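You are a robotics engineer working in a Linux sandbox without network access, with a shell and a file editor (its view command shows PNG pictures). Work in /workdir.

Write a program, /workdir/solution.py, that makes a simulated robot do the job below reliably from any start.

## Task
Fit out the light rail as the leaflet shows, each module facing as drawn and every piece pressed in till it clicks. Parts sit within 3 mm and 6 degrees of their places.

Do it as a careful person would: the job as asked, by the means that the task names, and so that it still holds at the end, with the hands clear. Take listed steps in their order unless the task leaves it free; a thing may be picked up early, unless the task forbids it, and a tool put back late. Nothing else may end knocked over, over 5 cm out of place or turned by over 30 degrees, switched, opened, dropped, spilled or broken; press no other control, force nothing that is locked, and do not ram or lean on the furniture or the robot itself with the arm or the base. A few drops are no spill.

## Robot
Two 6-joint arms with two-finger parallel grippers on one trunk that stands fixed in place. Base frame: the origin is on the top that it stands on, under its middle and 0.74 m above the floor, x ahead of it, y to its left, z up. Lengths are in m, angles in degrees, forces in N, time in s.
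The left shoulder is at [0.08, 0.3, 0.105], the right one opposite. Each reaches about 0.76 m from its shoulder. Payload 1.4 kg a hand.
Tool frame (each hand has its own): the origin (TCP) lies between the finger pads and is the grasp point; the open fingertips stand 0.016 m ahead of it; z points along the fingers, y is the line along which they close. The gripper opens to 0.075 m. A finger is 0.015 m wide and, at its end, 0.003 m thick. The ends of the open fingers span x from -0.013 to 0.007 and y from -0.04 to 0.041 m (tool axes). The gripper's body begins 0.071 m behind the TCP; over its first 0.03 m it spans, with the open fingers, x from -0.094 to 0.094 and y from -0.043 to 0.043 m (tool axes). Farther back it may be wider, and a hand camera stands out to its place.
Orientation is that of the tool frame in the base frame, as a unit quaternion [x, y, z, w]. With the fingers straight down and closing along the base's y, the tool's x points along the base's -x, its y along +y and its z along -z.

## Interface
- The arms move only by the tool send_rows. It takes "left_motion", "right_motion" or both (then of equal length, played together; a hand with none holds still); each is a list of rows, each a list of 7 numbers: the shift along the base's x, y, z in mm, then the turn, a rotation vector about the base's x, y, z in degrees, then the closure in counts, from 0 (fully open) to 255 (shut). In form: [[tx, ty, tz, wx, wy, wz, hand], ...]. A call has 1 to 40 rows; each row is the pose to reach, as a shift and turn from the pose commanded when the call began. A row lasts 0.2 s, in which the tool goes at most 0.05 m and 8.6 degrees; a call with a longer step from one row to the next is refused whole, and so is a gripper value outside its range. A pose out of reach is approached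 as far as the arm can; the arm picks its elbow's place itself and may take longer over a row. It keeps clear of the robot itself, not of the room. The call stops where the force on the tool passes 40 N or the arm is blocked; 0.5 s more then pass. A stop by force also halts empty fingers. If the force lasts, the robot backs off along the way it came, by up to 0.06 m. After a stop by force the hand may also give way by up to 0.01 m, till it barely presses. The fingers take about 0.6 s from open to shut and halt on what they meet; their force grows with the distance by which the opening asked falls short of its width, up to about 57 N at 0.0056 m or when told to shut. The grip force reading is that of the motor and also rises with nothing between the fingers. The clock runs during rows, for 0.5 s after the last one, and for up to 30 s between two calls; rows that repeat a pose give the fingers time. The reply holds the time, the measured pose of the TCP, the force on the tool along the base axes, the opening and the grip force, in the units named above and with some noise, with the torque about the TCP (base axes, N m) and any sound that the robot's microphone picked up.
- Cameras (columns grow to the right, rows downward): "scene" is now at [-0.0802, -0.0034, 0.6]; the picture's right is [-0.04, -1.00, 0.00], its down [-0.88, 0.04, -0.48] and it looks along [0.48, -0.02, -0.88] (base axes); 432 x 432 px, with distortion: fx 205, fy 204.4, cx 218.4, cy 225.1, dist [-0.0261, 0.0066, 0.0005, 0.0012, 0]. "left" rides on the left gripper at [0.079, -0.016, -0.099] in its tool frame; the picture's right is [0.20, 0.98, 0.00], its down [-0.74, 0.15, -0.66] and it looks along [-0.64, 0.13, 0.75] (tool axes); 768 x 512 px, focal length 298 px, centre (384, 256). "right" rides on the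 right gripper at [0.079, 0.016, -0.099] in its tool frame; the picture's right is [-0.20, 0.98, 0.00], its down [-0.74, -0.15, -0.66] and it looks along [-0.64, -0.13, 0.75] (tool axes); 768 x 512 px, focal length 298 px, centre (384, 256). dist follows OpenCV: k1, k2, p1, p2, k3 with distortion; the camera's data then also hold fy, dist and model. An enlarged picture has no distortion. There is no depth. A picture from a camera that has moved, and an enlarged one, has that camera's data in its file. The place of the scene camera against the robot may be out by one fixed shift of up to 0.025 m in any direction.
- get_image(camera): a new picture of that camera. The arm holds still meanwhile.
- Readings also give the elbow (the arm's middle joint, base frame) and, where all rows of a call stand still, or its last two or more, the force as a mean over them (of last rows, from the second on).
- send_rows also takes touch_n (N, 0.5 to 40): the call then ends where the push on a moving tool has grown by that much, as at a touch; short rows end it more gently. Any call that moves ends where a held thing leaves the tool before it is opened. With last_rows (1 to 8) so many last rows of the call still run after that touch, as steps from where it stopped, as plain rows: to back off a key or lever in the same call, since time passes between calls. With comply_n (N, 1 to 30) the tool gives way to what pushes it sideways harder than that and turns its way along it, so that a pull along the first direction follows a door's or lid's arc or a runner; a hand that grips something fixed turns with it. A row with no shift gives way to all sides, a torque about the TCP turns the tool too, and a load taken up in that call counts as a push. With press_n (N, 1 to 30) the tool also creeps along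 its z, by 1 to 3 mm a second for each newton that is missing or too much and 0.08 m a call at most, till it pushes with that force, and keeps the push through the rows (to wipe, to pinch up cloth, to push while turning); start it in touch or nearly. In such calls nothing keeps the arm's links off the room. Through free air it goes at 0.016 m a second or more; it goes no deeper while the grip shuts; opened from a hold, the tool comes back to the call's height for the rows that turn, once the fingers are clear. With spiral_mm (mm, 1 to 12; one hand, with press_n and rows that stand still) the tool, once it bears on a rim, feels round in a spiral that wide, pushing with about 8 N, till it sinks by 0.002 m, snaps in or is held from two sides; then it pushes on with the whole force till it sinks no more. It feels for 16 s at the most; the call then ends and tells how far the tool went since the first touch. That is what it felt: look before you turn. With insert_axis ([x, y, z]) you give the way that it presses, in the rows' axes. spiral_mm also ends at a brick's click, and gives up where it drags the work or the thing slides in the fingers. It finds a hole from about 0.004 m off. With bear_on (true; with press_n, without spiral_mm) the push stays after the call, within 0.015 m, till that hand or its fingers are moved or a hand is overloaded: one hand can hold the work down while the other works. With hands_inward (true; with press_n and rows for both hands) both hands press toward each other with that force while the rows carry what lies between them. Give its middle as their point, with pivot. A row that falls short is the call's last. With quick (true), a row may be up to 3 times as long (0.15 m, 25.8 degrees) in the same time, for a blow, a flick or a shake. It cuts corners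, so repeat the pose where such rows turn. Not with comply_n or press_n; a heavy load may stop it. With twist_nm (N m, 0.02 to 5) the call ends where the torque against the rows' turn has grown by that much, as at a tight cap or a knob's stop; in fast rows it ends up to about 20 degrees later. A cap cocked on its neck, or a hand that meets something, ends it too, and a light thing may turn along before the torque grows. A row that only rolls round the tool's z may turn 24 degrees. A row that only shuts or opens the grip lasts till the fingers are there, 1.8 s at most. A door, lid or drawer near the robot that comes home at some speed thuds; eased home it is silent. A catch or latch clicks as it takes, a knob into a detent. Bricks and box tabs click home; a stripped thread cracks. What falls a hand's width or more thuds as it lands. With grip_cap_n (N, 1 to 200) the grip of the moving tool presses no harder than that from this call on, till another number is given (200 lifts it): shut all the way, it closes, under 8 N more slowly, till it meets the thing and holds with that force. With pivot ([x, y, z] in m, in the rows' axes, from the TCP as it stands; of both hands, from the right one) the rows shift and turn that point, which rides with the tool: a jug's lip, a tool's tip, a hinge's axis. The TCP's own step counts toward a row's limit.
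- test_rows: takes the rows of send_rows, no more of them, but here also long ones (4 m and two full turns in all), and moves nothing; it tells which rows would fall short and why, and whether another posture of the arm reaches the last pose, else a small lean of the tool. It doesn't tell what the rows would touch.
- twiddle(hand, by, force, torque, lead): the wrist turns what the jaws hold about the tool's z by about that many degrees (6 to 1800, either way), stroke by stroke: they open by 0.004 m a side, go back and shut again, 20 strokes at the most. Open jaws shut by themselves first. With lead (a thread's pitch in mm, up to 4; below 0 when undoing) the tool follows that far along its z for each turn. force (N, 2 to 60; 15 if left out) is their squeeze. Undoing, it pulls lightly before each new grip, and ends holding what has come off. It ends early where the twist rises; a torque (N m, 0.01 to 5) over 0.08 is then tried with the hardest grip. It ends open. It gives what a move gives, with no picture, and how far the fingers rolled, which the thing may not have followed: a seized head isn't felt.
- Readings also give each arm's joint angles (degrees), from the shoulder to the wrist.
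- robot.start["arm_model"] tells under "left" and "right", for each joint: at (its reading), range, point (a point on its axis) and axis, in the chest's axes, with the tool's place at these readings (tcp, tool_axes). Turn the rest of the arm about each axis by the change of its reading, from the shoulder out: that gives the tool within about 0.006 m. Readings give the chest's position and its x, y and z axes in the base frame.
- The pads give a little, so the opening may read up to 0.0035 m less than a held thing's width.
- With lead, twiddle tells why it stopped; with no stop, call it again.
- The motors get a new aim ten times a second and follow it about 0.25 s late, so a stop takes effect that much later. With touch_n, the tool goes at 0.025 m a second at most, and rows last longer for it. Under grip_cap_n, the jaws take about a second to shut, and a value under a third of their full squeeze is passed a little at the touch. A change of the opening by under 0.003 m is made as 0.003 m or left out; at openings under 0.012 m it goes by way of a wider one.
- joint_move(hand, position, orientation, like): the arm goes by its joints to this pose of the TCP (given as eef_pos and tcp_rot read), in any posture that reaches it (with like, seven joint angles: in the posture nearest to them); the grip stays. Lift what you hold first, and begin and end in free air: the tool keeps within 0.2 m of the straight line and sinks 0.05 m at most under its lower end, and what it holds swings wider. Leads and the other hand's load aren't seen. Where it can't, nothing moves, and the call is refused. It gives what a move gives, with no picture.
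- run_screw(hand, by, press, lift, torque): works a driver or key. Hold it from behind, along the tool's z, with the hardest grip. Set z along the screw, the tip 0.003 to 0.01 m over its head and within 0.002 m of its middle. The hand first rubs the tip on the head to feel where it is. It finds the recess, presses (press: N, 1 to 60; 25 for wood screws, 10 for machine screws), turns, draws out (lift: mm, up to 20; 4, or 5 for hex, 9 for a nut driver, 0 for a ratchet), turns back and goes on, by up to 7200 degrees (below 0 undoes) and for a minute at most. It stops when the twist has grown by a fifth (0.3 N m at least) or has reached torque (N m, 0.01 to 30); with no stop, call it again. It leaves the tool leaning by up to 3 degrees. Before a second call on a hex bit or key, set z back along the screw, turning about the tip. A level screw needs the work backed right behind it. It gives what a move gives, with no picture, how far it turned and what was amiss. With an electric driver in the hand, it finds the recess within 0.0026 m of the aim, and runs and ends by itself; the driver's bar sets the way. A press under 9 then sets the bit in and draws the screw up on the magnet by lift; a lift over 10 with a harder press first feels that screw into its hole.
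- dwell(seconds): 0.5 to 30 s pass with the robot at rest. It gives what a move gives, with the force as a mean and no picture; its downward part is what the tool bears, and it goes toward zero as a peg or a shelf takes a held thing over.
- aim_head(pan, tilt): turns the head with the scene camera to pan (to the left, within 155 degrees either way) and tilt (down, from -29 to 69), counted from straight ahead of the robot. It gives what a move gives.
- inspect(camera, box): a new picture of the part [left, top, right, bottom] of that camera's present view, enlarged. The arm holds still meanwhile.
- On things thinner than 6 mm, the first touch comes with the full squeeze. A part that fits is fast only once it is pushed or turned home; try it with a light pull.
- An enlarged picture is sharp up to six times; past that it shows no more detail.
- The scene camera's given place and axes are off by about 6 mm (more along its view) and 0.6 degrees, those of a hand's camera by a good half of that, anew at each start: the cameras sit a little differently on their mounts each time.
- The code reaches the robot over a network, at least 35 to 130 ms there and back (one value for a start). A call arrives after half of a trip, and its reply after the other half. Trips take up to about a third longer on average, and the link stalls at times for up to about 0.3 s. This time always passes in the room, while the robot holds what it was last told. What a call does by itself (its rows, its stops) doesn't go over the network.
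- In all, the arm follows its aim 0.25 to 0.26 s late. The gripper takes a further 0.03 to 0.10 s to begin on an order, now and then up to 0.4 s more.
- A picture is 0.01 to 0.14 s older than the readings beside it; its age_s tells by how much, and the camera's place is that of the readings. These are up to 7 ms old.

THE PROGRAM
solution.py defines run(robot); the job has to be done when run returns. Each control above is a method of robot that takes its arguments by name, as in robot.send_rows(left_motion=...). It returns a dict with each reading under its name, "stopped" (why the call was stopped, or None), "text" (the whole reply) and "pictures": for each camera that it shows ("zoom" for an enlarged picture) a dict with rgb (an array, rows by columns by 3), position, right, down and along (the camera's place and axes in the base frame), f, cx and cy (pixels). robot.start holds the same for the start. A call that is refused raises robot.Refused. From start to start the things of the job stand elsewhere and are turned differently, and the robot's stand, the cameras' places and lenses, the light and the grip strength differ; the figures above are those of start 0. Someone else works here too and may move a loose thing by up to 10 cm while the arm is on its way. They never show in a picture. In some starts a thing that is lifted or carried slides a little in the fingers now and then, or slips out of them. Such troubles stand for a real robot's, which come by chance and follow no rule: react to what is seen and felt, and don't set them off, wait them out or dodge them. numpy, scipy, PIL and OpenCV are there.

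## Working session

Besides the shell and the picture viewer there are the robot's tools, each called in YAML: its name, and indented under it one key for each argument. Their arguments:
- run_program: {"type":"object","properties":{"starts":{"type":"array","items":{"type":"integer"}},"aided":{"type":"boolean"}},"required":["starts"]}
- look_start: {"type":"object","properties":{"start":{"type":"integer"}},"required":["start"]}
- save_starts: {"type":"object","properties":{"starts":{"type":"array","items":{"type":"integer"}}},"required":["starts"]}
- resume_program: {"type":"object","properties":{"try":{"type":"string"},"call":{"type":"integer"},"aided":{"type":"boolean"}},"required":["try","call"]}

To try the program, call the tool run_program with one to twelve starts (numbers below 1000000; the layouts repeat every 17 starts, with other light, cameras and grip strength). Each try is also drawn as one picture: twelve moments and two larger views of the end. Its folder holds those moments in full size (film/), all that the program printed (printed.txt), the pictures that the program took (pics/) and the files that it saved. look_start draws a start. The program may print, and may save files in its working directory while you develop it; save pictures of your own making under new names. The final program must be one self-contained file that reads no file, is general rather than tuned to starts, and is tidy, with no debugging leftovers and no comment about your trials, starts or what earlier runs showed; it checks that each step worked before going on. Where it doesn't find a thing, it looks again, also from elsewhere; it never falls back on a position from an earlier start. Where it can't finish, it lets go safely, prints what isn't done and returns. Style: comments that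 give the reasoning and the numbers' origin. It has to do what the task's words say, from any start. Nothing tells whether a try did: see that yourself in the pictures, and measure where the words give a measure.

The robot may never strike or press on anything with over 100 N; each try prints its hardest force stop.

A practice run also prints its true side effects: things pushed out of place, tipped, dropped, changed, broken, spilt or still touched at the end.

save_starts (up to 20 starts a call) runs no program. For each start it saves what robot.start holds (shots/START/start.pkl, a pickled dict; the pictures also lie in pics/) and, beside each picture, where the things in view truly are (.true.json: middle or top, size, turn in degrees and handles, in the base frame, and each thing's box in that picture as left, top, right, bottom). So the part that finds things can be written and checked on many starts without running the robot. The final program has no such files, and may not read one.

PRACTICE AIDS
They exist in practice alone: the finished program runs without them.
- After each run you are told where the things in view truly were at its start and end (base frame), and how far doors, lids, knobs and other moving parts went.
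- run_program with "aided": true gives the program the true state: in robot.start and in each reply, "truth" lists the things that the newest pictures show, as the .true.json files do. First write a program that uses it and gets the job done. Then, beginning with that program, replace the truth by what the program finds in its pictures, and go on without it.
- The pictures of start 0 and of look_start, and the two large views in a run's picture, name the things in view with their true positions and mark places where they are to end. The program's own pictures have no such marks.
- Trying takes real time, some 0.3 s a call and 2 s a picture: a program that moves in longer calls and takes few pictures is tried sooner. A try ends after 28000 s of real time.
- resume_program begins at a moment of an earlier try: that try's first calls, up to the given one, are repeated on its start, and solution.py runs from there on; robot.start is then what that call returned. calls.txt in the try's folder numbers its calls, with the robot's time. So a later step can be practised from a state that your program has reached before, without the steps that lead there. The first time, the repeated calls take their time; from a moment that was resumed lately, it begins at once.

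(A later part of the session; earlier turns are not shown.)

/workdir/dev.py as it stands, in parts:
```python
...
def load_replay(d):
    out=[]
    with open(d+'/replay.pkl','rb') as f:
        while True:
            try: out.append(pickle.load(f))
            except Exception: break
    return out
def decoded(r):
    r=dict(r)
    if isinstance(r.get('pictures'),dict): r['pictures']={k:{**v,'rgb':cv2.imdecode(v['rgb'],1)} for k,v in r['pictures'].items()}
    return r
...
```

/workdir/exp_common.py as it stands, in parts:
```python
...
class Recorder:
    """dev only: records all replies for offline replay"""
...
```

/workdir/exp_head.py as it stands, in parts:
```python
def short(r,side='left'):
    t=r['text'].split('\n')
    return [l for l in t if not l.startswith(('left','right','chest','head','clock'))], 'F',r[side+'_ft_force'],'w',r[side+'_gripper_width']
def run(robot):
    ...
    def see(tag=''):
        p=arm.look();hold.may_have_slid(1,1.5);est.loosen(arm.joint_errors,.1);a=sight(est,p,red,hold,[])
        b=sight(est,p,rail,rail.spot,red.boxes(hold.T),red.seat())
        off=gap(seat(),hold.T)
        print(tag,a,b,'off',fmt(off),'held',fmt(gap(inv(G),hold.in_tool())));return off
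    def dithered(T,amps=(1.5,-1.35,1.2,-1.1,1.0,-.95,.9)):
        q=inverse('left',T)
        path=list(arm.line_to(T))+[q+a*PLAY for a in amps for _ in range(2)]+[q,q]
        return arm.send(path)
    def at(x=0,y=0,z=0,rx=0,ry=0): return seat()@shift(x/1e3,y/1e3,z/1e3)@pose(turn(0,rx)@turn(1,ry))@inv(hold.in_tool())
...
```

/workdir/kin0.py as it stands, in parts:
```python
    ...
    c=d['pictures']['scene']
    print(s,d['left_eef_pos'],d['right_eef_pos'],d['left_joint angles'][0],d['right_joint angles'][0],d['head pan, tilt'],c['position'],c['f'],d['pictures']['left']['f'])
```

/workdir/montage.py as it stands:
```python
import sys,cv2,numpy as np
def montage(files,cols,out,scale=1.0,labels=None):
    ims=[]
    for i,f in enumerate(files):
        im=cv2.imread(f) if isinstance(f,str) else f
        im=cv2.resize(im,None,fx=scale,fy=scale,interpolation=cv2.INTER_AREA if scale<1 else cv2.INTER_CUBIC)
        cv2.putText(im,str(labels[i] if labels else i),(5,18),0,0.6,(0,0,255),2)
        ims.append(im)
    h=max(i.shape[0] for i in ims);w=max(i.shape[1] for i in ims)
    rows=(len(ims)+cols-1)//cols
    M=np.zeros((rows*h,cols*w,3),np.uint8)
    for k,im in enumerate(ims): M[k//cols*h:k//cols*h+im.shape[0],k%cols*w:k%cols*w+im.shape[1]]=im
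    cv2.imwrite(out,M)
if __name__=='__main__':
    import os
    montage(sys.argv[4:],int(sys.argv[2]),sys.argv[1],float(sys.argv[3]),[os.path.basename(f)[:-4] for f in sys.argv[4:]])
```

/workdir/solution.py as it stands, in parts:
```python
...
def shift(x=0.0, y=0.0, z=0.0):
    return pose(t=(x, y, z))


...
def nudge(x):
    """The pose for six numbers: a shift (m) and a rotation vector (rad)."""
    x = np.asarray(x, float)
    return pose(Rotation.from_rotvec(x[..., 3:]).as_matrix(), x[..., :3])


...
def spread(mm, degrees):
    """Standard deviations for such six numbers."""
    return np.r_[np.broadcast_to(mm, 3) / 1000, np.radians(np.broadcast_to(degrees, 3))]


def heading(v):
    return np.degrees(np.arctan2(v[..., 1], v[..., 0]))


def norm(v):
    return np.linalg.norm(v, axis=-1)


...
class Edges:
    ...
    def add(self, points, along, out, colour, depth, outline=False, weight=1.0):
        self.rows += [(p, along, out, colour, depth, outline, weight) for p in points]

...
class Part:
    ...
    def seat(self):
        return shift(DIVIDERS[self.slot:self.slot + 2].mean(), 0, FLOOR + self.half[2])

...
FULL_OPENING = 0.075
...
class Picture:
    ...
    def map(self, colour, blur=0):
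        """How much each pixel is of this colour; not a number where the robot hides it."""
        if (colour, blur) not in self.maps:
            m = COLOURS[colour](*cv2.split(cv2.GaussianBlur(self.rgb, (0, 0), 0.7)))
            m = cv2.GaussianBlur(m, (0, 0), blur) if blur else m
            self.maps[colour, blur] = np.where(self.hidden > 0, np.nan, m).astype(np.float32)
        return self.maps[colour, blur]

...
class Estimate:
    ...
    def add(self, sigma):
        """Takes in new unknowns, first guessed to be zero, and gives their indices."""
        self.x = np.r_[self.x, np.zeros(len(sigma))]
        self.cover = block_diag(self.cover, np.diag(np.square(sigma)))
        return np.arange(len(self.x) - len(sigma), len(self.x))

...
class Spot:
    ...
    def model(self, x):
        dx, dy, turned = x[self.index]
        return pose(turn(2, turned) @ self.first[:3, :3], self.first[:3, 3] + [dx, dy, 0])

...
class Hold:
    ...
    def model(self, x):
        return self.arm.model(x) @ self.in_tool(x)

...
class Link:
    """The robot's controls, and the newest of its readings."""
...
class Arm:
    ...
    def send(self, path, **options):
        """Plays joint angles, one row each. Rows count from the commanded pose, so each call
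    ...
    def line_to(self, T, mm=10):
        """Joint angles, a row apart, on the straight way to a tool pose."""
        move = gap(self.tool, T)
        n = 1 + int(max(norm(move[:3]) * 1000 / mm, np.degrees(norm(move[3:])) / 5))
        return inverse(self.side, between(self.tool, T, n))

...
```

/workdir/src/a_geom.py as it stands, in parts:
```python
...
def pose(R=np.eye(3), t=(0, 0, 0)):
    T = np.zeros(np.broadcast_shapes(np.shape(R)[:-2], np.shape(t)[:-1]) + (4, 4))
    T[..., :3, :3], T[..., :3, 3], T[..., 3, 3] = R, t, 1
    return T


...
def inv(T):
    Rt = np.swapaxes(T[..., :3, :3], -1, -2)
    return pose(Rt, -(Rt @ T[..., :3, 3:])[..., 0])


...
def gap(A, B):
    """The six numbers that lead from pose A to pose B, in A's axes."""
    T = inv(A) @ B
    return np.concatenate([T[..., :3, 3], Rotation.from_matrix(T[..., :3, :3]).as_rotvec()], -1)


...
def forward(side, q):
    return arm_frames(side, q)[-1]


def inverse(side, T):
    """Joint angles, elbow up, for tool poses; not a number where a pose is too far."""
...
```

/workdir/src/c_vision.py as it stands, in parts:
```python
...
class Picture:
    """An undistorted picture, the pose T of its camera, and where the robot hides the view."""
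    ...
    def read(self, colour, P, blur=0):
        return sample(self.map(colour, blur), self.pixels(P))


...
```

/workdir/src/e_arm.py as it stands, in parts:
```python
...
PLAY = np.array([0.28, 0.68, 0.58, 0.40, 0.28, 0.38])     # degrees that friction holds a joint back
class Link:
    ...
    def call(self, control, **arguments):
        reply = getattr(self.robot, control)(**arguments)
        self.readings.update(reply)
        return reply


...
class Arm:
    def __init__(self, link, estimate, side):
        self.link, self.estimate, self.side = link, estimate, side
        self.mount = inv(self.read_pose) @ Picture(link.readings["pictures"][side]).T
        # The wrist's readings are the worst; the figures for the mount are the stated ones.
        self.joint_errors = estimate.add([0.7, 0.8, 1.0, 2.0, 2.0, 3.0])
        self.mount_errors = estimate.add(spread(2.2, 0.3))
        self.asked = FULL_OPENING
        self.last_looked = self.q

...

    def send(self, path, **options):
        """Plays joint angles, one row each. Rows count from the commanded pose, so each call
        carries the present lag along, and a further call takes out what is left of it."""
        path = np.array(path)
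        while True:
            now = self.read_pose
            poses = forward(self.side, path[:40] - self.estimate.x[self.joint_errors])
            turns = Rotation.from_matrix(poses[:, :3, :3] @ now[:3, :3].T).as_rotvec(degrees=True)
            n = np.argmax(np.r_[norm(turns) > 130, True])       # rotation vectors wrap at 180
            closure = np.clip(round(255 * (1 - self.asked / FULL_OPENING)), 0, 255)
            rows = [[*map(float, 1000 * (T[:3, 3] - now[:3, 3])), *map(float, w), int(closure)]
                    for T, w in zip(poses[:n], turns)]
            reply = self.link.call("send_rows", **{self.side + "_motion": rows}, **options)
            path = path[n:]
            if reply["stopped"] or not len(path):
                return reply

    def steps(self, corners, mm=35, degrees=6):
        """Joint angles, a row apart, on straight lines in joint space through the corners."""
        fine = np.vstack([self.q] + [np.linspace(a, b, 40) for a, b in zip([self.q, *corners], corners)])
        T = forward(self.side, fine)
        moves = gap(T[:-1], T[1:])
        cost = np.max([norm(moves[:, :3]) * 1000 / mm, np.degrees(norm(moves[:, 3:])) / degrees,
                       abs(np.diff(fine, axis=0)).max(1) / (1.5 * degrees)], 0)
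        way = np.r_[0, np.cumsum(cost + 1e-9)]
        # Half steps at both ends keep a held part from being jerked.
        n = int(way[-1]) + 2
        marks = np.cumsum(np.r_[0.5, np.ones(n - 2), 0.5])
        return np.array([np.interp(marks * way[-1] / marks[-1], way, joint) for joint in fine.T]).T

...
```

```bash
cd /workdir && python - <<'EOF'
exec(open('/workdir/dev.py').read())
def m(r,s='left'):
    T=pose(Rotation.from_quat(r[s+'_tcp_rot']).as_matrix(),r[s+'_eef_pos'])
    M=inv(T)@Picture(r['pictures'][s]).T
    return M[:3,3]*1000,Rotation.from_matrix(M[:3,:3]).as_rotvec(degrees=True)
for k in (12,0,1,2): print(k,*m(pickle.load(open(f'shots/{k}/start.pkl','rb'))),*m(pickle.load(open(f'shots/{k}/start.pkl','rb')),'right'))
for k,(n,a,r) in enumerate(load_replay('runs/013_start12')):
    if r.get('pictures'): print(k,*m(decoded(r)))
    T=pose(Rotation.from_quat(r['left_tcp_rot']).as_matrix(),r['left_eef_pos'])
    print('   ',n,r['clock'],np.array(r['left_eef_pos'])*1000,inverse('left',T).round(2),r['left_ft_force'],r['left_wrist_torque'])
EOF
```

```text
12 [ 80.0401 -16.9447 -99.4866] [-34.3959 -27.8136  74.6834] [ 79.341   16.8465 -99.0332] [-29.4464 -36.2387  96.7648]
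0 [ 78.3643 -15.9912 -99.2274] [-34.4772 -27.9526  74.8061] [ 78.6296  16.0868 -99.0057] [-29.5384 -36.1516  96.9556]
1 [ 80.1029 -16.1012 -99.2924] [-34.4489 -27.849   74.7237] [ 79.1371  16.8461 -98.7356] [-29.601  -36.173   96.8485]
2 [ 79.5008 -17.2273 -99.2051] [-34.4359 -27.9044  74.7723] [ 79.6632  16.2927 -99.0286] [-29.4841 -36.1508  96.8209]
0 [ 78.2556 -17.2372 -99.3157] [-34.3653 -27.9665  74.5593]
    start 41.0 [328.9 217.5  50.9] [ -25.51    2.15  119.43   59.2    -0.4  -105.06] [1.2, 0.9, -1.0] [-0.04, 0.01, 0.03]Traceback (most recent call last):
  File "<stdin>", line 8, in <module>
  File "<stdin>", line 3, in m
KeyError: 'left_tcp_rot'
```

```bash
cd /workdir && python - <<'EOF'
exec(open('/workdir/dev.py').read())
last=None
for k,(n,a,r) in enumerate(load_replay('runs/013_start12')):
    if 'left_tcp_rot' in r:
        T=pose(Rotation.from_quat(r['left_tcp_rot']).as_matrix(),r['left_eef_pos'])
        print('   ',n,r['clock'],np.array(r['left_eef_pos'])*1000,inverse('left',T).round(2),r['left_joint angles'],r['left_ft_force'])
    else: print(n,list(r))
    if r.get('pictures'):
        C=Picture(decoded(r)['pictures']['left']).T;M=inv(T)@C
        print(k,M[:3,3]*1000,Rotation.from_matrix(M[:3,:3]).as_rotvec(degrees=True),C[:3,3]*1000)
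EOF
```

```text
    start 41.0 [328.9 217.5  50.9] [ -25.51    2.15  119.43   59.2    -0.4  -105.06] [25.5, 2.2, 0.0, 119.5, 59.1, 89.6, -105.0] [1.2, 0.9, -1.0]
0 [ 78.2556 -17.2372 -99.3157] [-34.3653 -27.9665  74.5593] [368.2 288.2 149.6]
get_image ['stopped', 'text', 'taken', 'truth', 'pictures']
1 [ 78.2556 -17.2372 -99.3157] [-34.3646 -27.9693  74.56  ] [368.2 288.2 149.6]
get_image ['stopped', 'text', 'taken', 'truth', 'pictures']
2 [ 78.2556 -17.2372 -99.3157] [-34.3646 -27.9693  74.56  ] [368.2 288.2 149.6]
    send_rows 46.1 [328.9 217.6  47.9] [ -25.57    2.31  120.01   58.47   -0.23 -105.4 ] [25.5, 2.3, 0.0, 120.0, 58.5, 89.7, -105.5] [-1.1, 1.2, 0.6]
get_image ['stopped', 'text', 'taken', 'truth', 'pictures']
4 [ 78.2618 -16.9842 -99.2967] [-34.367  -28.0516  74.7111] [368.8 287.6 146.8]
    send_rows 50.6 [328.9 217.1  46.3] [ -25.87    2.27  120.49   57.64    0.04 -104.33] [25.9, 2.3, 0.0, 120.5, 57.6, 90.0, -104.3] [1.5, 1.1, 2.9]
get_image ['stopped', 'text', 'taken', 'truth', 'pictures']
6 [ 78.4059 -17.1792 -99.3666] [-34.3326 -28.0379  74.5984] [367.  287.7 145.7]
    send_rows 52.1 [329.1 217.2  45.5] [ -25.83    2.36  120.59   57.46    0.04 -104.37] [25.9, 2.3, 0.0, 120.7, 57.4, 90.1, -104.3] [-0.1, 0.0, 6.6]
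get_image ['stopped', 'text', 'taken', 'truth', 'pictures']
8 [ 77.8304 -17.0856 -99.3666] [-34.2949 -27.9441  74.6584] [366.9 287.3 144.9]
    send_rows 53.6 [329.  217.2  43.3] [ -26.06    2.26  121.31   56.55    0.39 -104.25] [26.1, 2.3, 0.0, 121.3, 56.5, 90.4, -104.2] [-1.1, -1.3, 11.1]
get_image ['stopped', 'text', 'taken', 'truth', 'pictures']
10 [ 78.1876 -17.1338 -99.2569] [-34.3293 -28.0096  74.6102] [366.4 287.2 143.1]
    send_rows 55.1 [329.3 218.2  42.8] [ -25.96    2.18  121.56   56.25    0.57 -104.14] [26.0, 2.1, 0.0, 121.7, 56.1, 90.6, -104.0] [-2.2, -2.2, 16.2]
get_image ['stopped', 'text', 'taken', 'truth', 'pictures']
12 [ 77.7491 -17.3959 -99.3086] [-34.3566 -27.9187  74.6254] [365.6 288.  142.9]
    send_rows 56.6 [329.  217.7  42.1] [ -26.37    1.96  122.05   55.61    1.02 -103.58] [26.4, 1.9, 0.0, 122.1, 55.6, 91.1, -103.7] [-3.7, -1.8, 20.3]
get_image ['stopped', 'text', 'taken', 'truth', 'pictures']
14 [ 78.1713 -17.0991 -99.5817] [-34.27   -28.0422  74.7189] [364.7 287.3 143.1]
    send_rows 58.1 [329.  217.7  38.6] [ -26.41    2.32  122.53   54.86    1.09 -103.54] [26.5, 2.3, 0.0, 122.6, 54.8, 91.1, -103.6] [-4.7, -1.4, 24.0]
get_image ['stopped', 'text', 'taken', 'truth', 'pictures']
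16 [ 78.2224 -16.9993 -99.0849] [-34.339  -28.0402  74.7394] [364.9 287.1 139.2]
```

```bash
cd /workdir && cat > exp.py <<'EOF'
    def wiggle(depth,radii,per=6):
        T=arm.tool;S=seat()[:3,:3];poses=[]
        for k,rad in enumerate(radii):
            a=2*np.pi*k/per
            poses.append(shift(*(S@[rad*np.cos(a),rad*np.sin(a),-depth*min(1,(k+1)/3)]/1e3))@T)
        return arm.send(inverse('left',np.array(poses+poses[-1:])))
    for mode in ('w6','w9','spiral'):
      for x,y in ((2.5,2.5),(-2.5,2.0),(2,-2.5),(0,0)):
        arm.send(arm.line_to(shift(z=.018)@arm.tool))
        dithered(at(x,y,13));see(' ');dithered(at(x,y,12));see('%s %s %s'%(mode,x,y))
        if mode=='w6': r=wiggle(14,list(np.linspace(0,6,12))+[6]*6+list(np.linspace(6,0,6)))
        if mode=='w9': r=wiggle(14,list(np.linspace(0,9,18))+[9]*6+list(np.linspace(9,0,6)))
        if mode=='spiral': r=arm.send([arm.q]*3,press_n=8,spiral_mm=4)
        print('      ',*short(r));see('   ->')
EOF
sed -i "s/print(tag,a,b,'off',fmt(off),'held',fmt(gap(inv(G),hold.in_tool())));return off/tag==' ' or print(tag,a\&b,'off',fmt(off),'held',fmt(gap(inv(G),hold.in_tool())));return off/" exp_head.py
cat src/[a-e]_*.py exp_common.py exp_head.py exp.py > solution.py; python -c "import solution"
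```

```text
(no output)
```

resume_program:
  try: "011_start12"
  call: 24
  aided: true

```text
start 12: the program ran to its end; ended at 273 s after 86 calls; force stops 0; side effects: put red is still touched; picture: runs/014_start12/film.png
truly, at the start (base frame, m): feed module middle [0.221, -0.057, 0.013], turned -138.0 degrees; green light module middle [0.17, -0.197, 0.016], turned -19.0 degrees; red light module middle [0.264, 0.224, 0.016], turned -38.0 degrees; white light module middle [-0.059, 0.134, 0.016], turned 137.0 degrees; yellow light module middle [0.681, 0.337, 0.016], turned -141.0 degrees; purple light module middle [0.51, 0.389, 0.016], turned -35.0 degrees; end cap middle [0.471, 0.166, 0.011], turned 56.0 degrees; end cap middle [0.358, 0.04, 0.011], turned 105.0 degrees; light rail leaflet middle [0.557, -0.009, 0.133], turned -138.0 degrees
truly, at the end (base frame, m): feed module middle [0.221, -0.057, 0.013], turned -138.0 degrees; green light module middle [0.17, -0.197, 0.016], turned -19.0 degrees; red light module middle [0.333, 0.208, 0.033], turned -135.0 degrees; white light module middle [-0.059, 0.134, 0.016], turned 137.0 degrees; yellow light module middle [0.681, 0.337, 0.016], turned -141.0 degrees; purple light module middle [0.51, 0.389, 0.016], turned -35.0 degrees; end cap middle [0.471, 0.166, 0.011], turned 56.0 degrees; end cap middle [0.358, 0.04, 0.011], turned 105.0 degrees; light rail leaflet middle [0.557, -0.009, 0.133], turned -138.0 degrees
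-0.07]
w6 0 0 True off [0.79 -0.31 10.98 | -0.21 -0.06 -0.20] held [1.83 -0.14 -0.14 | -0.35 0.83 -0.08]
       [] F [-0.7, 0.4, 5.6] w 0.0392
   -> True off [-2.03 4.06 8.83 | 1.20 0.79 -0.20] held [1.72 -0.14 0.08 | -0.32 0.73 -0.04]
w9 2.5 2.5 True off [2.59 3.07 13.50 | 0.38 0.18 0.27] held [1.71 -0.13 0.07 | -0.30 0.76 -0.05]
       [] F [0.4, -0.7, 5.8] w 0.0392
   -> True off [0.88 8.85 8.74 | 1.70 0.70 0.01] held [1.77 -0.12 0.01 | -0.29 0.66 -0.11]
w9 -2.5 2.0 True off [-3.43 3.07 12.89 | 0.21 0.18 0.05] held [1.62 -0.13 0.17 | -0.27 0.81 -0.01]
       [] F [1.1, -1.3, 6.4] w 0.0392
   -> True off [-5.80 9.20 8.76 | 1.80 0.78 -0.07] held [1.77 -0.13 0.01 | -0.28 0.65 -0.08]
w9 2 -2.5 True off [1.82 -1.15 12.50 | 0.16 0.12 -0.06] held [1.91 -0.11 -0.22 | -0.33 0.62 -0.16]
       [] F [1.3, -0.4, 4.3] w 0.0392
   -> True off [-0.71 -0.10 5.09 | 0.35 0.71 -0.14] held [1.89 -0.12 -0.18 | -0.38 0.64 -0.10]
w9 0 0 True off [0.44 -0.20 10.96 | -0.13 -0.14 -0.11] held [1.81 -0.13 -0.08 | -0.38 0.69 -0.06]
       [] F [0.1, 0.4, 5.3] w 0.0392
   -> True off [-2.28 6.94 8.34 | 1.73 0.60 -0.36] held [1.80 -0.12 -0.05 | -0.35 0.63 -0.13]
spiral 2.5 2.5 True off [2.22 2.87 12.55 | 0.02 0.13 0.15] held [1.72 -0.12 0.09 | -0.32 0.65 -0.08]
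       ['the left tool went since the first touch: [-0.0002, -0.0001, -0.0008]'] F [-1.8, -0.7, 9.7] w 0.0392
   -> True off [2.19 6.72 8.17 | 7.90 -0.28 -0.44] held [1.81 -0.11 -0.08 | -0.32 0.49 -0.15]
spiral -2.5 2.0 True off [-3.23 0.50 11.47 | -0.62 -0.29 -0.15] held [1.71 -0.15 0.04 | -0.55 0.60 -0.05]
       ['the left tool went since the first touch: [0.0014, -0.0007, -0.0015]'] F [-2.5, -0.4, 9.3] w 0.0392
   -> True off [-3.65 5.60 7.63 | 4.89 0.65 -1.39] held [1.78 -0.14 -0.05 | -0.51 0.50 -0.16]
spiral 2 -2.5 True off [2.15 -3.82 12.38 | -0.04 0.15 -0.11] held [1.80 -0.14 -0.06 | -0.48 0.51 -0.07]
       ['the left tool went since the first touch: [-0.0002, -0.0003, -0.005]', 'stopped in row 3 (left hand): it sank and bears again, or is held from two sides; the commanded pose is now the measured one'] F [0.9, -0.6, -0.4] w 0.0392
   -> True off [0.38 -0.30 1.46 | 0.98 2.50 0.24] held [2.05 -0.14 -0.31 | -0.50 0.26 -0.07]
spiral 0 0 True off [-0.49 1.54 11.86 | -0.05 0.13 0.10] held [1.77 -0.13 -0.04 | -0.44 0.52 -0.11]
       ['the left tool went since the first touch: [0.0003, 0.0004, -0.0004]'] F [-1.0, 2.0, 8.5] w 0.0392
   -> True off [-1.93 3.74 8.29 | 3.51 1.75 0.18] held [1.79 -0.13 0.00 | -0.41 0.36 -0.06]
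```

```bash
cd /workdir; cat runs/014_start12/printed.txt | cut -c1-260
```

```text
start True off [-3.43 -0.09 11.89 | 0.40 -0.68 0.29] held [1.82 -0.12 0.04 | -0.20 0.86 -0.06]
start True off [-0.88 -0.06 10.98 | 0.26 -0.50 0.17] held [1.81 -0.13 -0.04 | -0.36 0.90 -0.13]
w6 2.5 2.5 True off [1.93 1.75 12.50 | -0.09 0.02 0.31] held [1.78 -0.14 0.01 | -0.37 0.90 -0.05]
       [] F [-1.0, 0.6, 5.9] w 0.0392
   -> True off [0.50 4.11 8.79 | 0.77 0.79 0.22] held [1.66 -0.14 0.18 | -0.35 0.89 -0.04]
w6 -2.5 2.0 True off [-3.43 3.02 12.00 | 0.20 0.03 0.09] held [1.66 -0.14 0.20 | -0.33 0.82 -0.00]
       [] F [0.2, 0.8, 5.2] w 0.0392
   -> True off [-5.06 6.74 8.71 | 1.42 0.91 -0.09] held [1.76 -0.14 -0.01 | -0.34 0.89 -0.09]
w6 2 -2.5 True off [2.10 -3.39 11.80 | -0.24 -0.14 0.18] held [1.77 -0.14 -0.00 | -0.32 0.83 -0.04]
       [] F [-0.3, -0.3, 7.6] w 0.0392
   -> True off [-2.24 -2.46 9.79 | 0.31 1.03 0.22] held [1.81 -0.14 -0.11 | -0.29 0.87 -0.07]
w6 0 0 True off [0.79 -0.31 10.98 | -0.21 -0.06 -0.20] held [1.83 -0.14 -0.14 | -0.35 0.83 -0.08]
       [] F [-0.7, 0.4, 5.6] w 0.0392
   -> True off [-2.03 4.06 8.83 | 1.20 0.79 -0.20] held [1.72 -0.14 0.08 | -0.32 0.73 -0.04]
w9 2.5 2.5 True off [2.59 3.07 13.50 | 0.38 0.18 0.27] held [1.71 -0.13 0.07 | -0.30 0.76 -0.05]
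       [] F [0.4, -0.7, 5.8] w 0.0392
   -> True off [0.88 8.85 8.74 | 1.70 0.70 0.01] held [1.77 -0.12 0.01 | -0.29 0.66 -0.11]
w9 -2.5 2.0 True off [-3.43 3.07 12.89 | 0.21 0.18 0.05] held [1.62 -0.13 0.17 | -0.27 0.81 -0.01]
       [] F [1.1, -1.3, 6.4] w 0.0392
   -> True off [-5.80 9.20 8.76 | 1.80 0.78 -0.07] held [1.77 -0.13 0.01 | -0.28 0.65 -0.08]
w9 2 -2.5 True off [1.82 -1.15 12.50 | 0.16 0.12 -0.06] held [1.91 -0.11 -0.22 | -0.33 0.62 -0.16]
       [] F [1.3, -0.4, 4.3] w 0.0392
   -> True off [-0.71 -0.10 5.09 | 0.35 0.71 -0.14] held [1.89 -0.12 -0.18 | -0.38 0.64 -0.10]
w9 0 0 True off [0.44 -0.20 10.96 | -0.13 -0.14 -0.11] held [1.81 -0.13 -0.08 | -0.38 0.69 -0.06]
       [] F [0.1, 0.4, 5.3] w 0.0392
   -> True off [-2.28 6.94 8.34 | 1.73 0.60 -0.36] held [1.80 -0.12 -0.05 | -0.35 0.63 -0.13]
spiral 2.5 2.5 True off [2.22 2.87 12.55 | 0.02 0.13 0.15] held [1.72 -0.12 0.09 | -0.32 0.65 -0.08]
       ['the left tool went since the first touch: [-0.0002, -0.0001, -0.0008]'] F [-1.8, -0.7, 9.7] w 0.0392
   -> True off [2.19 6.72 8.17 | 7.90 -0.28 -0.44] held [1.81 -0.11 -0.08 | -0.32 0.49 -0.15]
spiral -2.5 2.0 True off [-3.23 0.50 11.47 | -0.62 -0.29 -0.15] held [1.71 -0.15 0.04 | -0.55 0.60 -0.05]
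       ['the left tool went since the first touch: [0.0014, -0.0007, -0.0015]'] F [-2.5, -0.4, 9.3] w 0.0392
   -> True off [-3.65 5.60 7.63 | 4.89 0.65 -1.39] held [1.78 -0.14 -0.05 | -0.51 0.50 -0.16]
spiral 2 -2.5 True off [2.15 -3.82 12.38 | -0.04 0.15 -0.11] held [1.80 -0.14 -0.06 | -0.48 0.51 -0.07]
       ['the left tool went since the first touch: [-0.0002, -0.0003, -0.005]', 'stopped in row 3 (left hand): it sank and bears again, or is held from two sides; the commanded pose is now the measured one'] F [0.9, -0.6, -0.4] w 0.0392
   -> True off [0.38 -0.30 1.46 | 0.98 2.50 0.24] held [2.05 -0.14 -0.31 | -0.50 0.26 -0.07]
spiral 0 0 True off [-0.49 1.54 11.86 | -0.05 0.13 0.10] held [1.77 -0.13 -0.04 | -0.44 0.52 -0.11]
       ['the left tool went since the first touch: [0.0003, 0.0004, -0.0004]'] F [-1.0, 2.0, 8.5] w 0.0392
   -> True off [-1.93 3.74 8.29 | 3.51 1.75 0.18] held [1.79 -0.13 0.00 | -0.41 0.36 -0.06]
```

```bash
cd /workdir && cat > t.py <<'EOF'
exec(open('/workdir/dev.py').read())
def rp(r,s='left'): return pose(Rotation.from_quat(r[s+'_tcp_rot']).as_matrix(),r[s+'_eef_pos'])
def jac(side,q):
    T=forward(side,q);J=np.zeros((6,6))
    for i in range(6):
        d=np.zeros(6);d[i]=1e-3;g=gap(T,forward(side,q+d))/np.radians(1e-3)
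        J[:,i]=np.r_[T[:3,:3]@g[:3],T[:3,:3]@g[3:]]
    return J
for run in ('013','014'):
  L=load_replay(f'runs/{run}_start12');cmd=rp(L[0][2]);E=[];TAU=[]
  for k,(n,a,r) in enumerate(L):
    if n!='send_rows': continue
    if 'spiral_mm' in a: break
    row=np.array(a['left_motion'][-1]);cmd=pose(Rotation.from_rotvec(row[3:6],degrees=True).as_matrix()@cmd[:3,:3],cmd[:3,3]+row[:3]/1e3)
    q=inverse('left',rp(r));e=inverse('left',cmd)-q;tau=-jac('left',q).T@np.r_[r['left_ft_force'],r['left_wrist_torque']]
    print(k,len(a['left_motion']),e.round(2),tau.round(2),r['left_ft_force']);E.append(e);TAU.append(tau)
  E=np.radians(E);TAU=np.array(TAU)
  print([np.polyfit(E[:,i],TAU[:,i],1).round(2) for i in range(6)])
EOF
python t.py
```

```text
3 18 [-0.16  0.36 -0.13  0.04  0.07  0.28] [-0.25  0.1  -0.31 -0.33 -0.14 -0.09] [-1.1, 1.2, 0.6]
5 18 [-0.2   0.64  0.58 -0.74 -0.36 -0.11] [-0.47  0.76  0.96  0.19 -0.32 -0.03] [1.5, 1.1, 2.9]
7 3 [-0.24  1.14  1.56 -2.22 -0.36 -0.07] [ 0.02  1.66  1.57  0.   -0.21  0.01] [-0.1, 0.0, 6.6]
9 3 [-0.01  1.88  1.89 -3.01 -0.71 -0.19] [ 0.4   2.77  2.55 -0.05 -0.12 -0.04] [-1.1, -1.3, 11.1]
11 3 [-0.11  2.64  2.66 -4.39 -0.89 -0.3 ] [ 0.7   4.02  3.59 -0.16 -0.26 -0.08] [-2.2, -2.2, 16.2]
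13 3 [ 0.29  3.59  3.13 -5.46 -1.34 -0.86] [ 0.67  4.93  4.08 -0.5  -0.45 -0.19] [-3.7, -1.8, 20.3]
15 3 [ 0.34  4.    3.59 -6.42 -1.41 -0.9 ] [ 0.73  5.42  4.22 -1.11 -0.19 -0.14] [-4.7, -1.4, 24.0]
[array([87.77,  0.28]), array([82.46, -0.12]), array([71.95, -0.  ]), array([7.25, 0.12]), array([ 5.27, -0.18]), array([ 6.36, -0.05])]
3 2 [ 0.03 -0.5  -0.47  0.4  -0.03 -0.03] [-0.35 -0.31 -0.77 -0.39 -0.11 -0.1 ] [-1.2, 1.6, -1.1]
4 18 [ 0.11  0.17 -0.07  0.05 -0.09  0.02] [-0.07  0.09  0.08  0.01 -0.03 -0.01] [0.1, 0.2, 0.3]
6 17 [-0.05  0.2   0.06 -0.2  -0.   -0.03] [-0.06 -0.28 -0.13  0.09 -0.03  0.04] [0.6, 0.1, -1.1]
8 25 [ 0.11  1.28  1.12 -1.4  -0.43 -0.19] [-0.05  1.49  1.12 -0.2  -0.06 -0.02] [-1.0, 0.6, 5.9]
10 2 [ 0.02 -0.06 -0.38  0.29 -0.47 -0.11] [ 0.18 -0.36 -0.42 -0.04  0.12  0.02] [-0.5, -0.4, -1.5]
11 17 [-0.07  0.12 -0.2  -0.19  0.02  0.02] [ 0.05 -0.16 -0.34 -0.14  0.09 -0.06] [-0.8, -0.1, -0.6]
13 17 [ 0.04  0.01 -0.14  0.05 -0.04  0.06] [-0.18  0.15  0.18  0.05 -0.1  -0.01] [0.4, 0.5, 0.5]
15 25 [ 0.06  1.27  0.96 -0.96 -0.4  -0.07] [-0.19  1.36  1.25  0.02 -0.18  0.03] [0.2, 0.8, 5.2]
17 2 [ 0.03 -0.1  -0.8   0.54 -0.42 -0.04] [ 0.04 -0.36 -0.49 -0.14  0.07 -0.  ] [-0.6, 0.1, -1.3]
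18 17 [ 0.03  0.01  0.02  0.25 -0.13  0.06] [ 0.3  -0.34 -0.1   0.2   0.23  0.06] [0.4, -1.2, -1.5]
20 17 [-0.03 -0.03  0.12 -0.12  0.06  0.05] [ 0.13 -0.13  0.27  0.37  0.04  0.09] [1.3, -0.8, -0.9]
22 25 [ 0.02  1.14  1.41 -1.86 -0.82 -0.11] [ 0.1   1.65  1.55 -0.25 -0.08 -0.  ] [-0.3, -0.3, 7.6]
24 2 [-0.17 -0.16 -0.54  0.21 -0.46  0.07] [-0.07 -0.4  -0.49 -0.1   0.02 -0.05] [-0.3, 0.2, -1.5]
25 17 [-0.11  0.06 -0.16  0.05 -0.01 -0.08] [-0.15 -0.1   0.06  0.14 -0.13  0.02] [0.8, 0.3, -0.5]
27 17 [-0.09 -0.04 -0.26  0.04  0.07  0.15] [-0.11 -0.18 -0.14  0.02 -0.08  0.  ] [0.3, 0.3, -0.7]
29 25 [ 0.01  1.23  0.95 -0.85 -0.41  0.05] [-0.04  1.43  1.16 -0.11 -0.04 -0.03] [-0.7, 0.4, 5.6]
31 2 [-0.01 -0.12 -0.81  0.38 -0.47  0.06] [ 0.07 -0.24 -0.47 -0.24  0.09 -0.04] [-1.0, 0.0, -0.7]
32 17 [-0.27 -0.17  0.09 -0.15  0.11  0.28] [-0.04 -0.19 -0.06  0.08  0.   -0.  ] [0.5, -0.1, -0.7]
34 17 [-0.07  0.12  0.06 -0.02  0.13  0.05] [ 0.09 -0.21 -0.12  0.05  0.11  0.05] [0.2, -0.3, -0.8]
36 31 [-0.03  0.87  1.31 -0.67 -0.1   0.12] [0.16 1.55 1.66 0.22 0.02 0.03] [0.4, -0.7, 5.8]
38 2 [ 0.07 -0.39 -0.38  0.32 -0.21  0.01] [-0.11 -0.59 -0.65 -0.07  0.02  0.  ] [-0.1, 0.5, -2.3]
39 17 [-0.14 -0.13  0.04 -0.1   0.14  0.11] [ 0.07 -0.07  0.02  0.09  0.04  0.02] [0.2, -0.3, -0.4]
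41 17 [-0.01 -0.12  0.2  -0.03  0.03  0.16] [ 0.06 -0.27 -0.19  0.01  0.01  0.09] [0.3, 0.0, -0.9]
43 31 [-0.07  0.86  1.36 -0.48 -0.2   0.22] [0.3  1.76 2.08 0.42 0.04 0.1 ] [1.1, -1.3, 6.4]
45 2 [-0.08 -0.34 -0.78  0.58 -0.16  0.23] [-0.17 -0.59 -0.65 -0.05 -0.06 -0.04] [-0.1, 0.6, -2.4]
46 17 [-0.2  -0.   -0.19  0.    0.04  0.17] [ 0.23 -0.12 -0.04  0.06  0.13  0.06] [0.0, -0.7, -0.5]
48 17 [-0.02 -0.05 -0.07  0.13 -0.05  0.07] [ 0.05 -0.43 -0.54 -0.12  0.17 -0.06] [-0.6, -0.2, -1.6]
50 31 [-0.13  0.45  0.84 -0.92 -0.5   0.19] [-0.01  1.12  1.43  0.29 -0.21  0.04] [1.3, -0.4, 4.3]
52 2 [-0.05 -0.74 -0.32  0.38 -0.47  0.2 ] [-0.01 -0.5  -0.74 -0.2   0.06 -0.02] [-0.9, 0.4, -1.9]
53 17 [ 0.02  0.14 -0.17  0.08 -0.15  0.03] [-0.16 -0.18 -0.26 -0.07 -0.05 -0.03] [-0.1, 0.6, -0.7]
55 17 [-0.06  0.08 -0.22  0.09 -0.07  0.09] [ 0.15 -0.43 -0.64 -0.22  0.13  0.01] [-1.0, -0.1, -1.5]
57 31 [-0.05  1.14  1.14 -0.39 -0.25  0.24] [-0.13  1.38  1.3   0.04 -0.1  -0.02] [0.1, 0.4, 5.3]
59 2 [-0.14  0.04 -1.15  0.47 -0.26  0.32] [-0.1  -0.3  -0.33 -0.03 -0.02 -0.03] [0.0, 0.3, -1.2]
60 17 [-0.17  0.05 -0.11  0.12  0.04  0.19] [-0.07 -0.05 -0.16 -0.13 -0.02 -0.03] [-0.3, 0.3, 0.0]
62 17 [-0.17 -0.03  0.03 -0.01  0.03  0.16] [ 0.07 -0.29 -0.49 -0.19  0.13 -0.04] [-0.9, 0.0, -1.0]
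[array([-12.33,  -0.01]), array([76.71, -0.1 ]), array([62.63,  0.03]), array([-2.34, -0.02]), array([5.68, 0.02]), array([ 1.59, -0.  ])]
```

```bash
cd /workdir && python - <<'EOF'
p='/workdir/src/e_arm.py';s=open(p).read()
a=s.index("    def send(");b=s.index("    def steps(")
s=s[:a]+'''    def send(self, path, **options):
        """Commands these joint angles, one row each."""
        poses = forward(self.side, np.array(path) - self.estimate.x[self.joint_errors])
        closure = int(np.clip(round(255 * (1 - self.asked / FULL_OPENING)), 0, 255))
        while True:
            turns = Rotation.from_matrix(poses[:40, :3, :3] @ self.aim[:3, :3].T).as_rotvec(degrees=True)
            n = np.argmax(np.r_[norm(turns) > 130, True])       # rotation vectors wrap at 180
            rows = [[*map(float, 1000 * (T[:3, 3] - self.aim[:3, 3])), *map(float, w), closure]
                    for T, w in zip(poses[:n], turns)]
            reply = self.link.call("send_rows", **{self.side + "_motion": rows}, **options)
            self.aim, poses = self.read_pose if reply["stopped"] else poses[n - 1], poses[n:]
            if reply["stopped"] or not len(poses):
                return reply

'''+s[b:]
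s=s.replace("        self.asked = FULL_OPENING\n","        self.aim, self.asked = self.read_pose, FULL_OPENING      # as last commanded\n")
open(p,'w').write(s)
EOF
cat > exp.py <<'EOF'
    arm.send(arm.line_to(shift(z=.03)@arm.tool));T0=arm.tool
    rng=np.random.default_rng(0)
    alt=lambda a:np.array(a)*(-1)**np.arange(len(a))
    pats={'old':(alt([1.5,1.35,1.2,1.1,1,.95,.9]),2),
     'fine2':(alt(np.linspace(1.5,.7,16)),2),
     'fine1':(alt(np.linspace(2.6,.8,24)),1),
     'short1':(alt(np.linspace(2.6,.8,12)),1),
     'slow3':(alt(np.linspace(1.3,.7,8)),3),
     'wide2':(alt(np.linspace(1.8,.6,10)),2)}
    for name,(amps,rep) in pats.items():
        E=[];Q=[]
        for k in range(8):
            T=shift(*rng.uniform(-.003,.003,3))@T0;q=inverse('left',T)
            arm.send([q+a*PLAY for a in amps for _ in range(rep)]+[q,q])
            E.append((arm.tool-T)[:3,3]*1000);Q.append(arm.q-q)
        print(name,np.mean(E,0),np.std(E,0),np.mean(Q,0),np.std(Q,0))
EOF
cat src/[a-e]_*.py exp_common.py exp_head.py exp.py > solution.py; python -c "import solution"
```

```text
(no output)
```

resume_program:
  try: "011_start12"
  call: 24
  aided: true

```text
start 12: the program crashed; ended at 132 s after 20 calls; force stops 0; side effects: put red is still touched; picture: runs/015_start12/film.png
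truly, at the start (base frame, m): feed module middle [0.221, -0.057, 0.013], turned -138.0 degrees; green light module middle [0.17, -0.197, 0.016], turned -19.0 degrees; red light module middle [0.264, 0.224, 0.016], turned -38.0 degrees; white light module middle [-0.059, 0.134, 0.016], turned 137.0 degrees; yellow light module middle [0.681, 0.337, 0.016], turned -141.0 degrees; purple light module middle [0.51, 0.389, 0.016], turned -35.0 degrees; end cap middle [0.471, 0.166, 0.011], turned 56.0 degrees; end cap middle [0.358, 0.04, 0.011], turned 105.0 degrees; light rail leaflet middle [0.557, -0.009, 0.133], turned -138.0 degrees
truly, at the end (base frame, m): feed module middle [0.221, -0.057, 0.013], turned -138.0 degrees; green light module middle [0.17, -0.197, 0.016], turned -19.0 degrees; red light module middle [0.331, 0.208, 0.062], turned -135.0 degrees; white light module middle [-0.059, 0.134, 0.016], turned 137.0 degrees; purple light module middle [0.51, 0.389, 0.016], turned -35.0 degrees; end cap middle [0.471, 0.166, 0.011], turned 56.0 degrees; end cap middle [0.358, 0.04, 0.011], turned 105.0 degrees; light rail leaflet middle [0.557, -0.009, 0.133], turned -138.0 degrees
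start True off [-3.43 -0.09 11.89 | 0.40 -0.68 0.29] held [1.82 -0.12 0.04 | -0.20 0.86 -0.06]
start True off [-0.88 -0.07 10.98 | 0.26 -0.52 0.17] held [1.81 -0.13 -0.05 | -0.36 0.89 -0.13]
old [-0.43  0.1  -0.08] [0.42 0.45 0.32] [ 0.05 -0.03  0.03  0.07 -0.11 -0.06] [0.08 0.07 0.09 0.14 0.07 0.09]
fine2 [ 0.29 -0.08  0.26] [0.3  0.41 0.2 ] [ 0.09 -0.13  0.06 -0.1  -0.11 -0.26] [0.09 0.06 0.07 0.07 0.03 0.14]
Traceback (most recent call last):
  File "solution.py", line 889, in run
    arm.send([q+a*PLAY for a in amps for _ in range(rep)]+[q,q])
    ~~~~~~~~^^^^^^^^^^^^^^^^^^^^^^^^^^^^^^^^^^^^^^^^^^^^^^^^^^^^
  File "solution.py", line 800, in send
    reply = self.link.call("send_rows", **{self.side + "_motion": rows}, **options)
  File "solution.py", line 732, in call
    reply = getattr(self.robot, control)(**arguments)
  File "solution.py", line 847, in f
    try: r=getattr(s.robot,name)(**a)
           ~~~~~~~~~~~~~~~~~~~~~^^^^^
Refused: row 2 steps farther than a row can; nothing moved
```

```bash
cd /workdir && cat > exp.py <<'EOF'
    arm.send(arm.line_to(shift(z=.03)@arm.tool));T0=arm.tool
    rng=np.random.default_rng(0)
    for name,back,ramp_ in (('a',.3,[0,1,1]),('b',.3,[-.5,0,.5,1,1]),('c',.6,[0,.5,1,1,1,1])):
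        E=[];Q=[];D=[];C=[]
        for k in range(8):
            T=shift(*rng.uniform(-.003,.003,3))@T0;q=inverse('left',T)
            dq=inverse('left',shift(z=-.004)@T)-q;s=np.where(dq>-1e-3,1,-1)
            arm.send([q-s*(PLAY+back)]*2+[q+s*PLAY*a for a in ramp_])
            E.append((arm.tool-T)[:3,3]*1000);Q.append(s*(arm.q-q));T1=arm.tool
            arm.send([q+s*PLAY+dq*a for a in (.33,.66,1,1)])
            D.append((arm.tool-T1)[:3,3]*1000)
        print(name,np.mean(E,0),np.std(E,0),np.mean(Q,0),np.std(Q,0),'descent',np.mean(D,0),np.std(D,0))
    print(s)
    T1=arm.tool
    for k in range(3):
        link.call('dwell',seconds=1.5);print((arm.tool-T1)[:3,3]*1000)
EOF
cat src/[a-e]_*.py exp_common.py exp_head.py exp.py > solution.py; python -c "import solution"
```

```text
(no output)
```

resume_program:
  try: "011_start12"
  call: 24
  aided: true

```text
start 12: the program ran to its end; ended at 127 s after 54 calls; force stops 0; side effects: put red is still touched; picture: runs/016_start12/film.png
truly, at the start (base frame, m): feed module middle [0.221, -0.057, 0.013], turned -138.0 degrees; green light module middle [0.17, -0.197, 0.016], turned -19.0 degrees; red light module middle [0.264, 0.224, 0.016], turned -38.0 degrees; white light module middle [-0.059, 0.134, 0.016], turned 137.0 degrees; yellow light module middle [0.681, 0.337, 0.016], turned -141.0 degrees; purple light module middle [0.51, 0.389, 0.016], turned -35.0 degrees; end cap middle [0.471, 0.166, 0.011], turned 56.0 degrees; end cap middle [0.358, 0.04, 0.011], turned 105.0 degrees; light rail leaflet middle [0.557, -0.009, 0.133], turned -138.0 degrees
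truly, at the end (base frame, m): feed module middle [0.221, -0.057, 0.013], turned -138.0 degrees; green light module middle [0.17, -0.197, 0.016], turned -19.0 degrees; red light module middle [0.325, 0.211, 0.057], turned -135.0 degrees; white light module middle [-0.059, 0.134, 0.016], turned 137.0 degrees; purple light module middle [0.51, 0.389, 0.016], turned -35.0 degrees; end cap middle [0.471, 0.166, 0.011], turned 56.0 degrees; end cap middle [0.358, 0.04, 0.011], turned 105.0 degrees; light rail leaflet middle [0.557, -0.009, 0.133], turned -138.0 degrees
start True off [-3.43 -0.09 11.89 | 0.40 -0.68 0.29] held [1.82 -0.12 0.04 | -0.20 0.86 -0.06]
start True off [-0.88 -0.07 10.98 | 0.26 -0.52 0.17] held [1.81 -0.13 -0.05 | -0.36 0.89 -0.13]
a [ 0.1   0.17 -1.1 ] [0.28 0.59 0.67] [ 0.08  0.08  0.17  0.22 -0.07 -0.06] [0.09 0.1  0.2  0.17 0.09 0.06] descent [-0.32  0.37 -3.92] [0.59 0.52 0.62]
b [-0.22  0.43 -1.98] [0.45 0.41 0.5 ] [ 0.15  0.18  0.24  0.25 -0.14 -0.04] [0.06 0.17 0.16 0.07 0.07 0.06] descent [ 0.38 -0.03 -2.92] [0.44 0.43 0.57]
c [ 0.35 -0.02 -1.36] [0.46 0.37 0.55] [ 0.07  0.26  0.03  0.16 -0.07 -0.04] [0.08 0.16 0.18 0.11 0.1  0.12] descent [-0.06  0.28 -3.95] [0.44 0.25 0.43]
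[ 1  1  1 -1  1  1]
[-0.1   0.11 -0.12]
[-0.1   0.21 -0.22]
[-0.2   0.31 -0.32]
```

```bash
cd /workdir
cat > src/f_head.py <<'EOF'
# ------------------------------------------------------------------ the head

PAN_AXIS = np.array([-0.16, 0, 0.6])


class Head:
    def __init__(self, link, estimate):
        self.link, self.estimate = link, estimate
        self.lens = link.readings["pictures"]["scene"]
        # The stated errors: one shift of up to 25 mm, and the camera's seat on the head.
        self.shift_errors = estimate.add([0.012] * 3)
        self.mount_errors = estimate.add(spread([3, 3, 5], 0.4))

    def look(self, pan, elevation, half_angle):
        """An enlarged picture, centred so many degrees below the horizon."""
        tilt = min(elevation, 69)
        if norm(np.subtract(self.link.readings["head pan, tilt"], (pan, tilt))) > 0.5:
            self.link.call("aim_head", pan=float(pan), tilt=float(tilt))
        f, size = self.lens["f"], len(self.lens["rgb"])
        half = min(f * np.tan(np.radians(half_angle)), size / 2 - 12)
        row = min(self.lens["cy"] + f * np.tan(np.radians(elevation - tilt)), size - half)
        box = np.array([self.lens["cx"], row] * 2) + half * np.array([-1, -1, 1, 1])
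        reply = self.link.call("inspect", camera="scene", box=box.astype(int).tolist())
        picture = Picture(reply["pictures"]["zoom"])
        given = picture.T
        picture.index = np.r_[self.shift_errors, self.mount_errors]
        picture.model = lambda x: shift(*x[self.shift_errors]) @ given @ nudge(x[self.mount_errors])
        picture.T = picture.model(self.estimate.x)
        return picture

    def look_at(self, point, radius):
        way = point - PAN_AXIS
        out = norm(way[:2]) - 0.082          # the camera sits so far ahead of the pan axis
        return self.look(np.clip(heading(way), -150, 150), np.degrees(np.arctan2(-way[2], out)),
                         np.degrees(np.arctan2(radius, np.hypot(out, way[2]))))

    def sweep(self):
        """Pictures that cover the bench as far as the arms reach."""
        return [self.look(*tile, 27) for tile in ((-75, 53), (-25, 53), (0, 88), (25, 53), (75, 53))]
EOF
cat > exp.py <<'EOF'
def run(robot):
    robot=Recorder(robot)
    link=Link(robot);est=Estimate();head=Head(link,est)
    head.sweep()
    import json,glob
    k=int(__import__('os').getcwd().split('start')[-1])%17
    T=[t for f in glob.glob(f'/workdir/shots/{k}/pics/*.true.json') for t in json.load(open(f))['things'] if 'leaflet' in t['name']]
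    T=T or [t for t in link.readings['truth'] if 'leaflet' in t['name']]
    if T: head.look_at(np.array(T[0]['centre']),.2)
EOF
cat src/[a-f]_*.py exp_common.py exp.py > solution.py; python -c "import solution"
```

```text
(no output)
```

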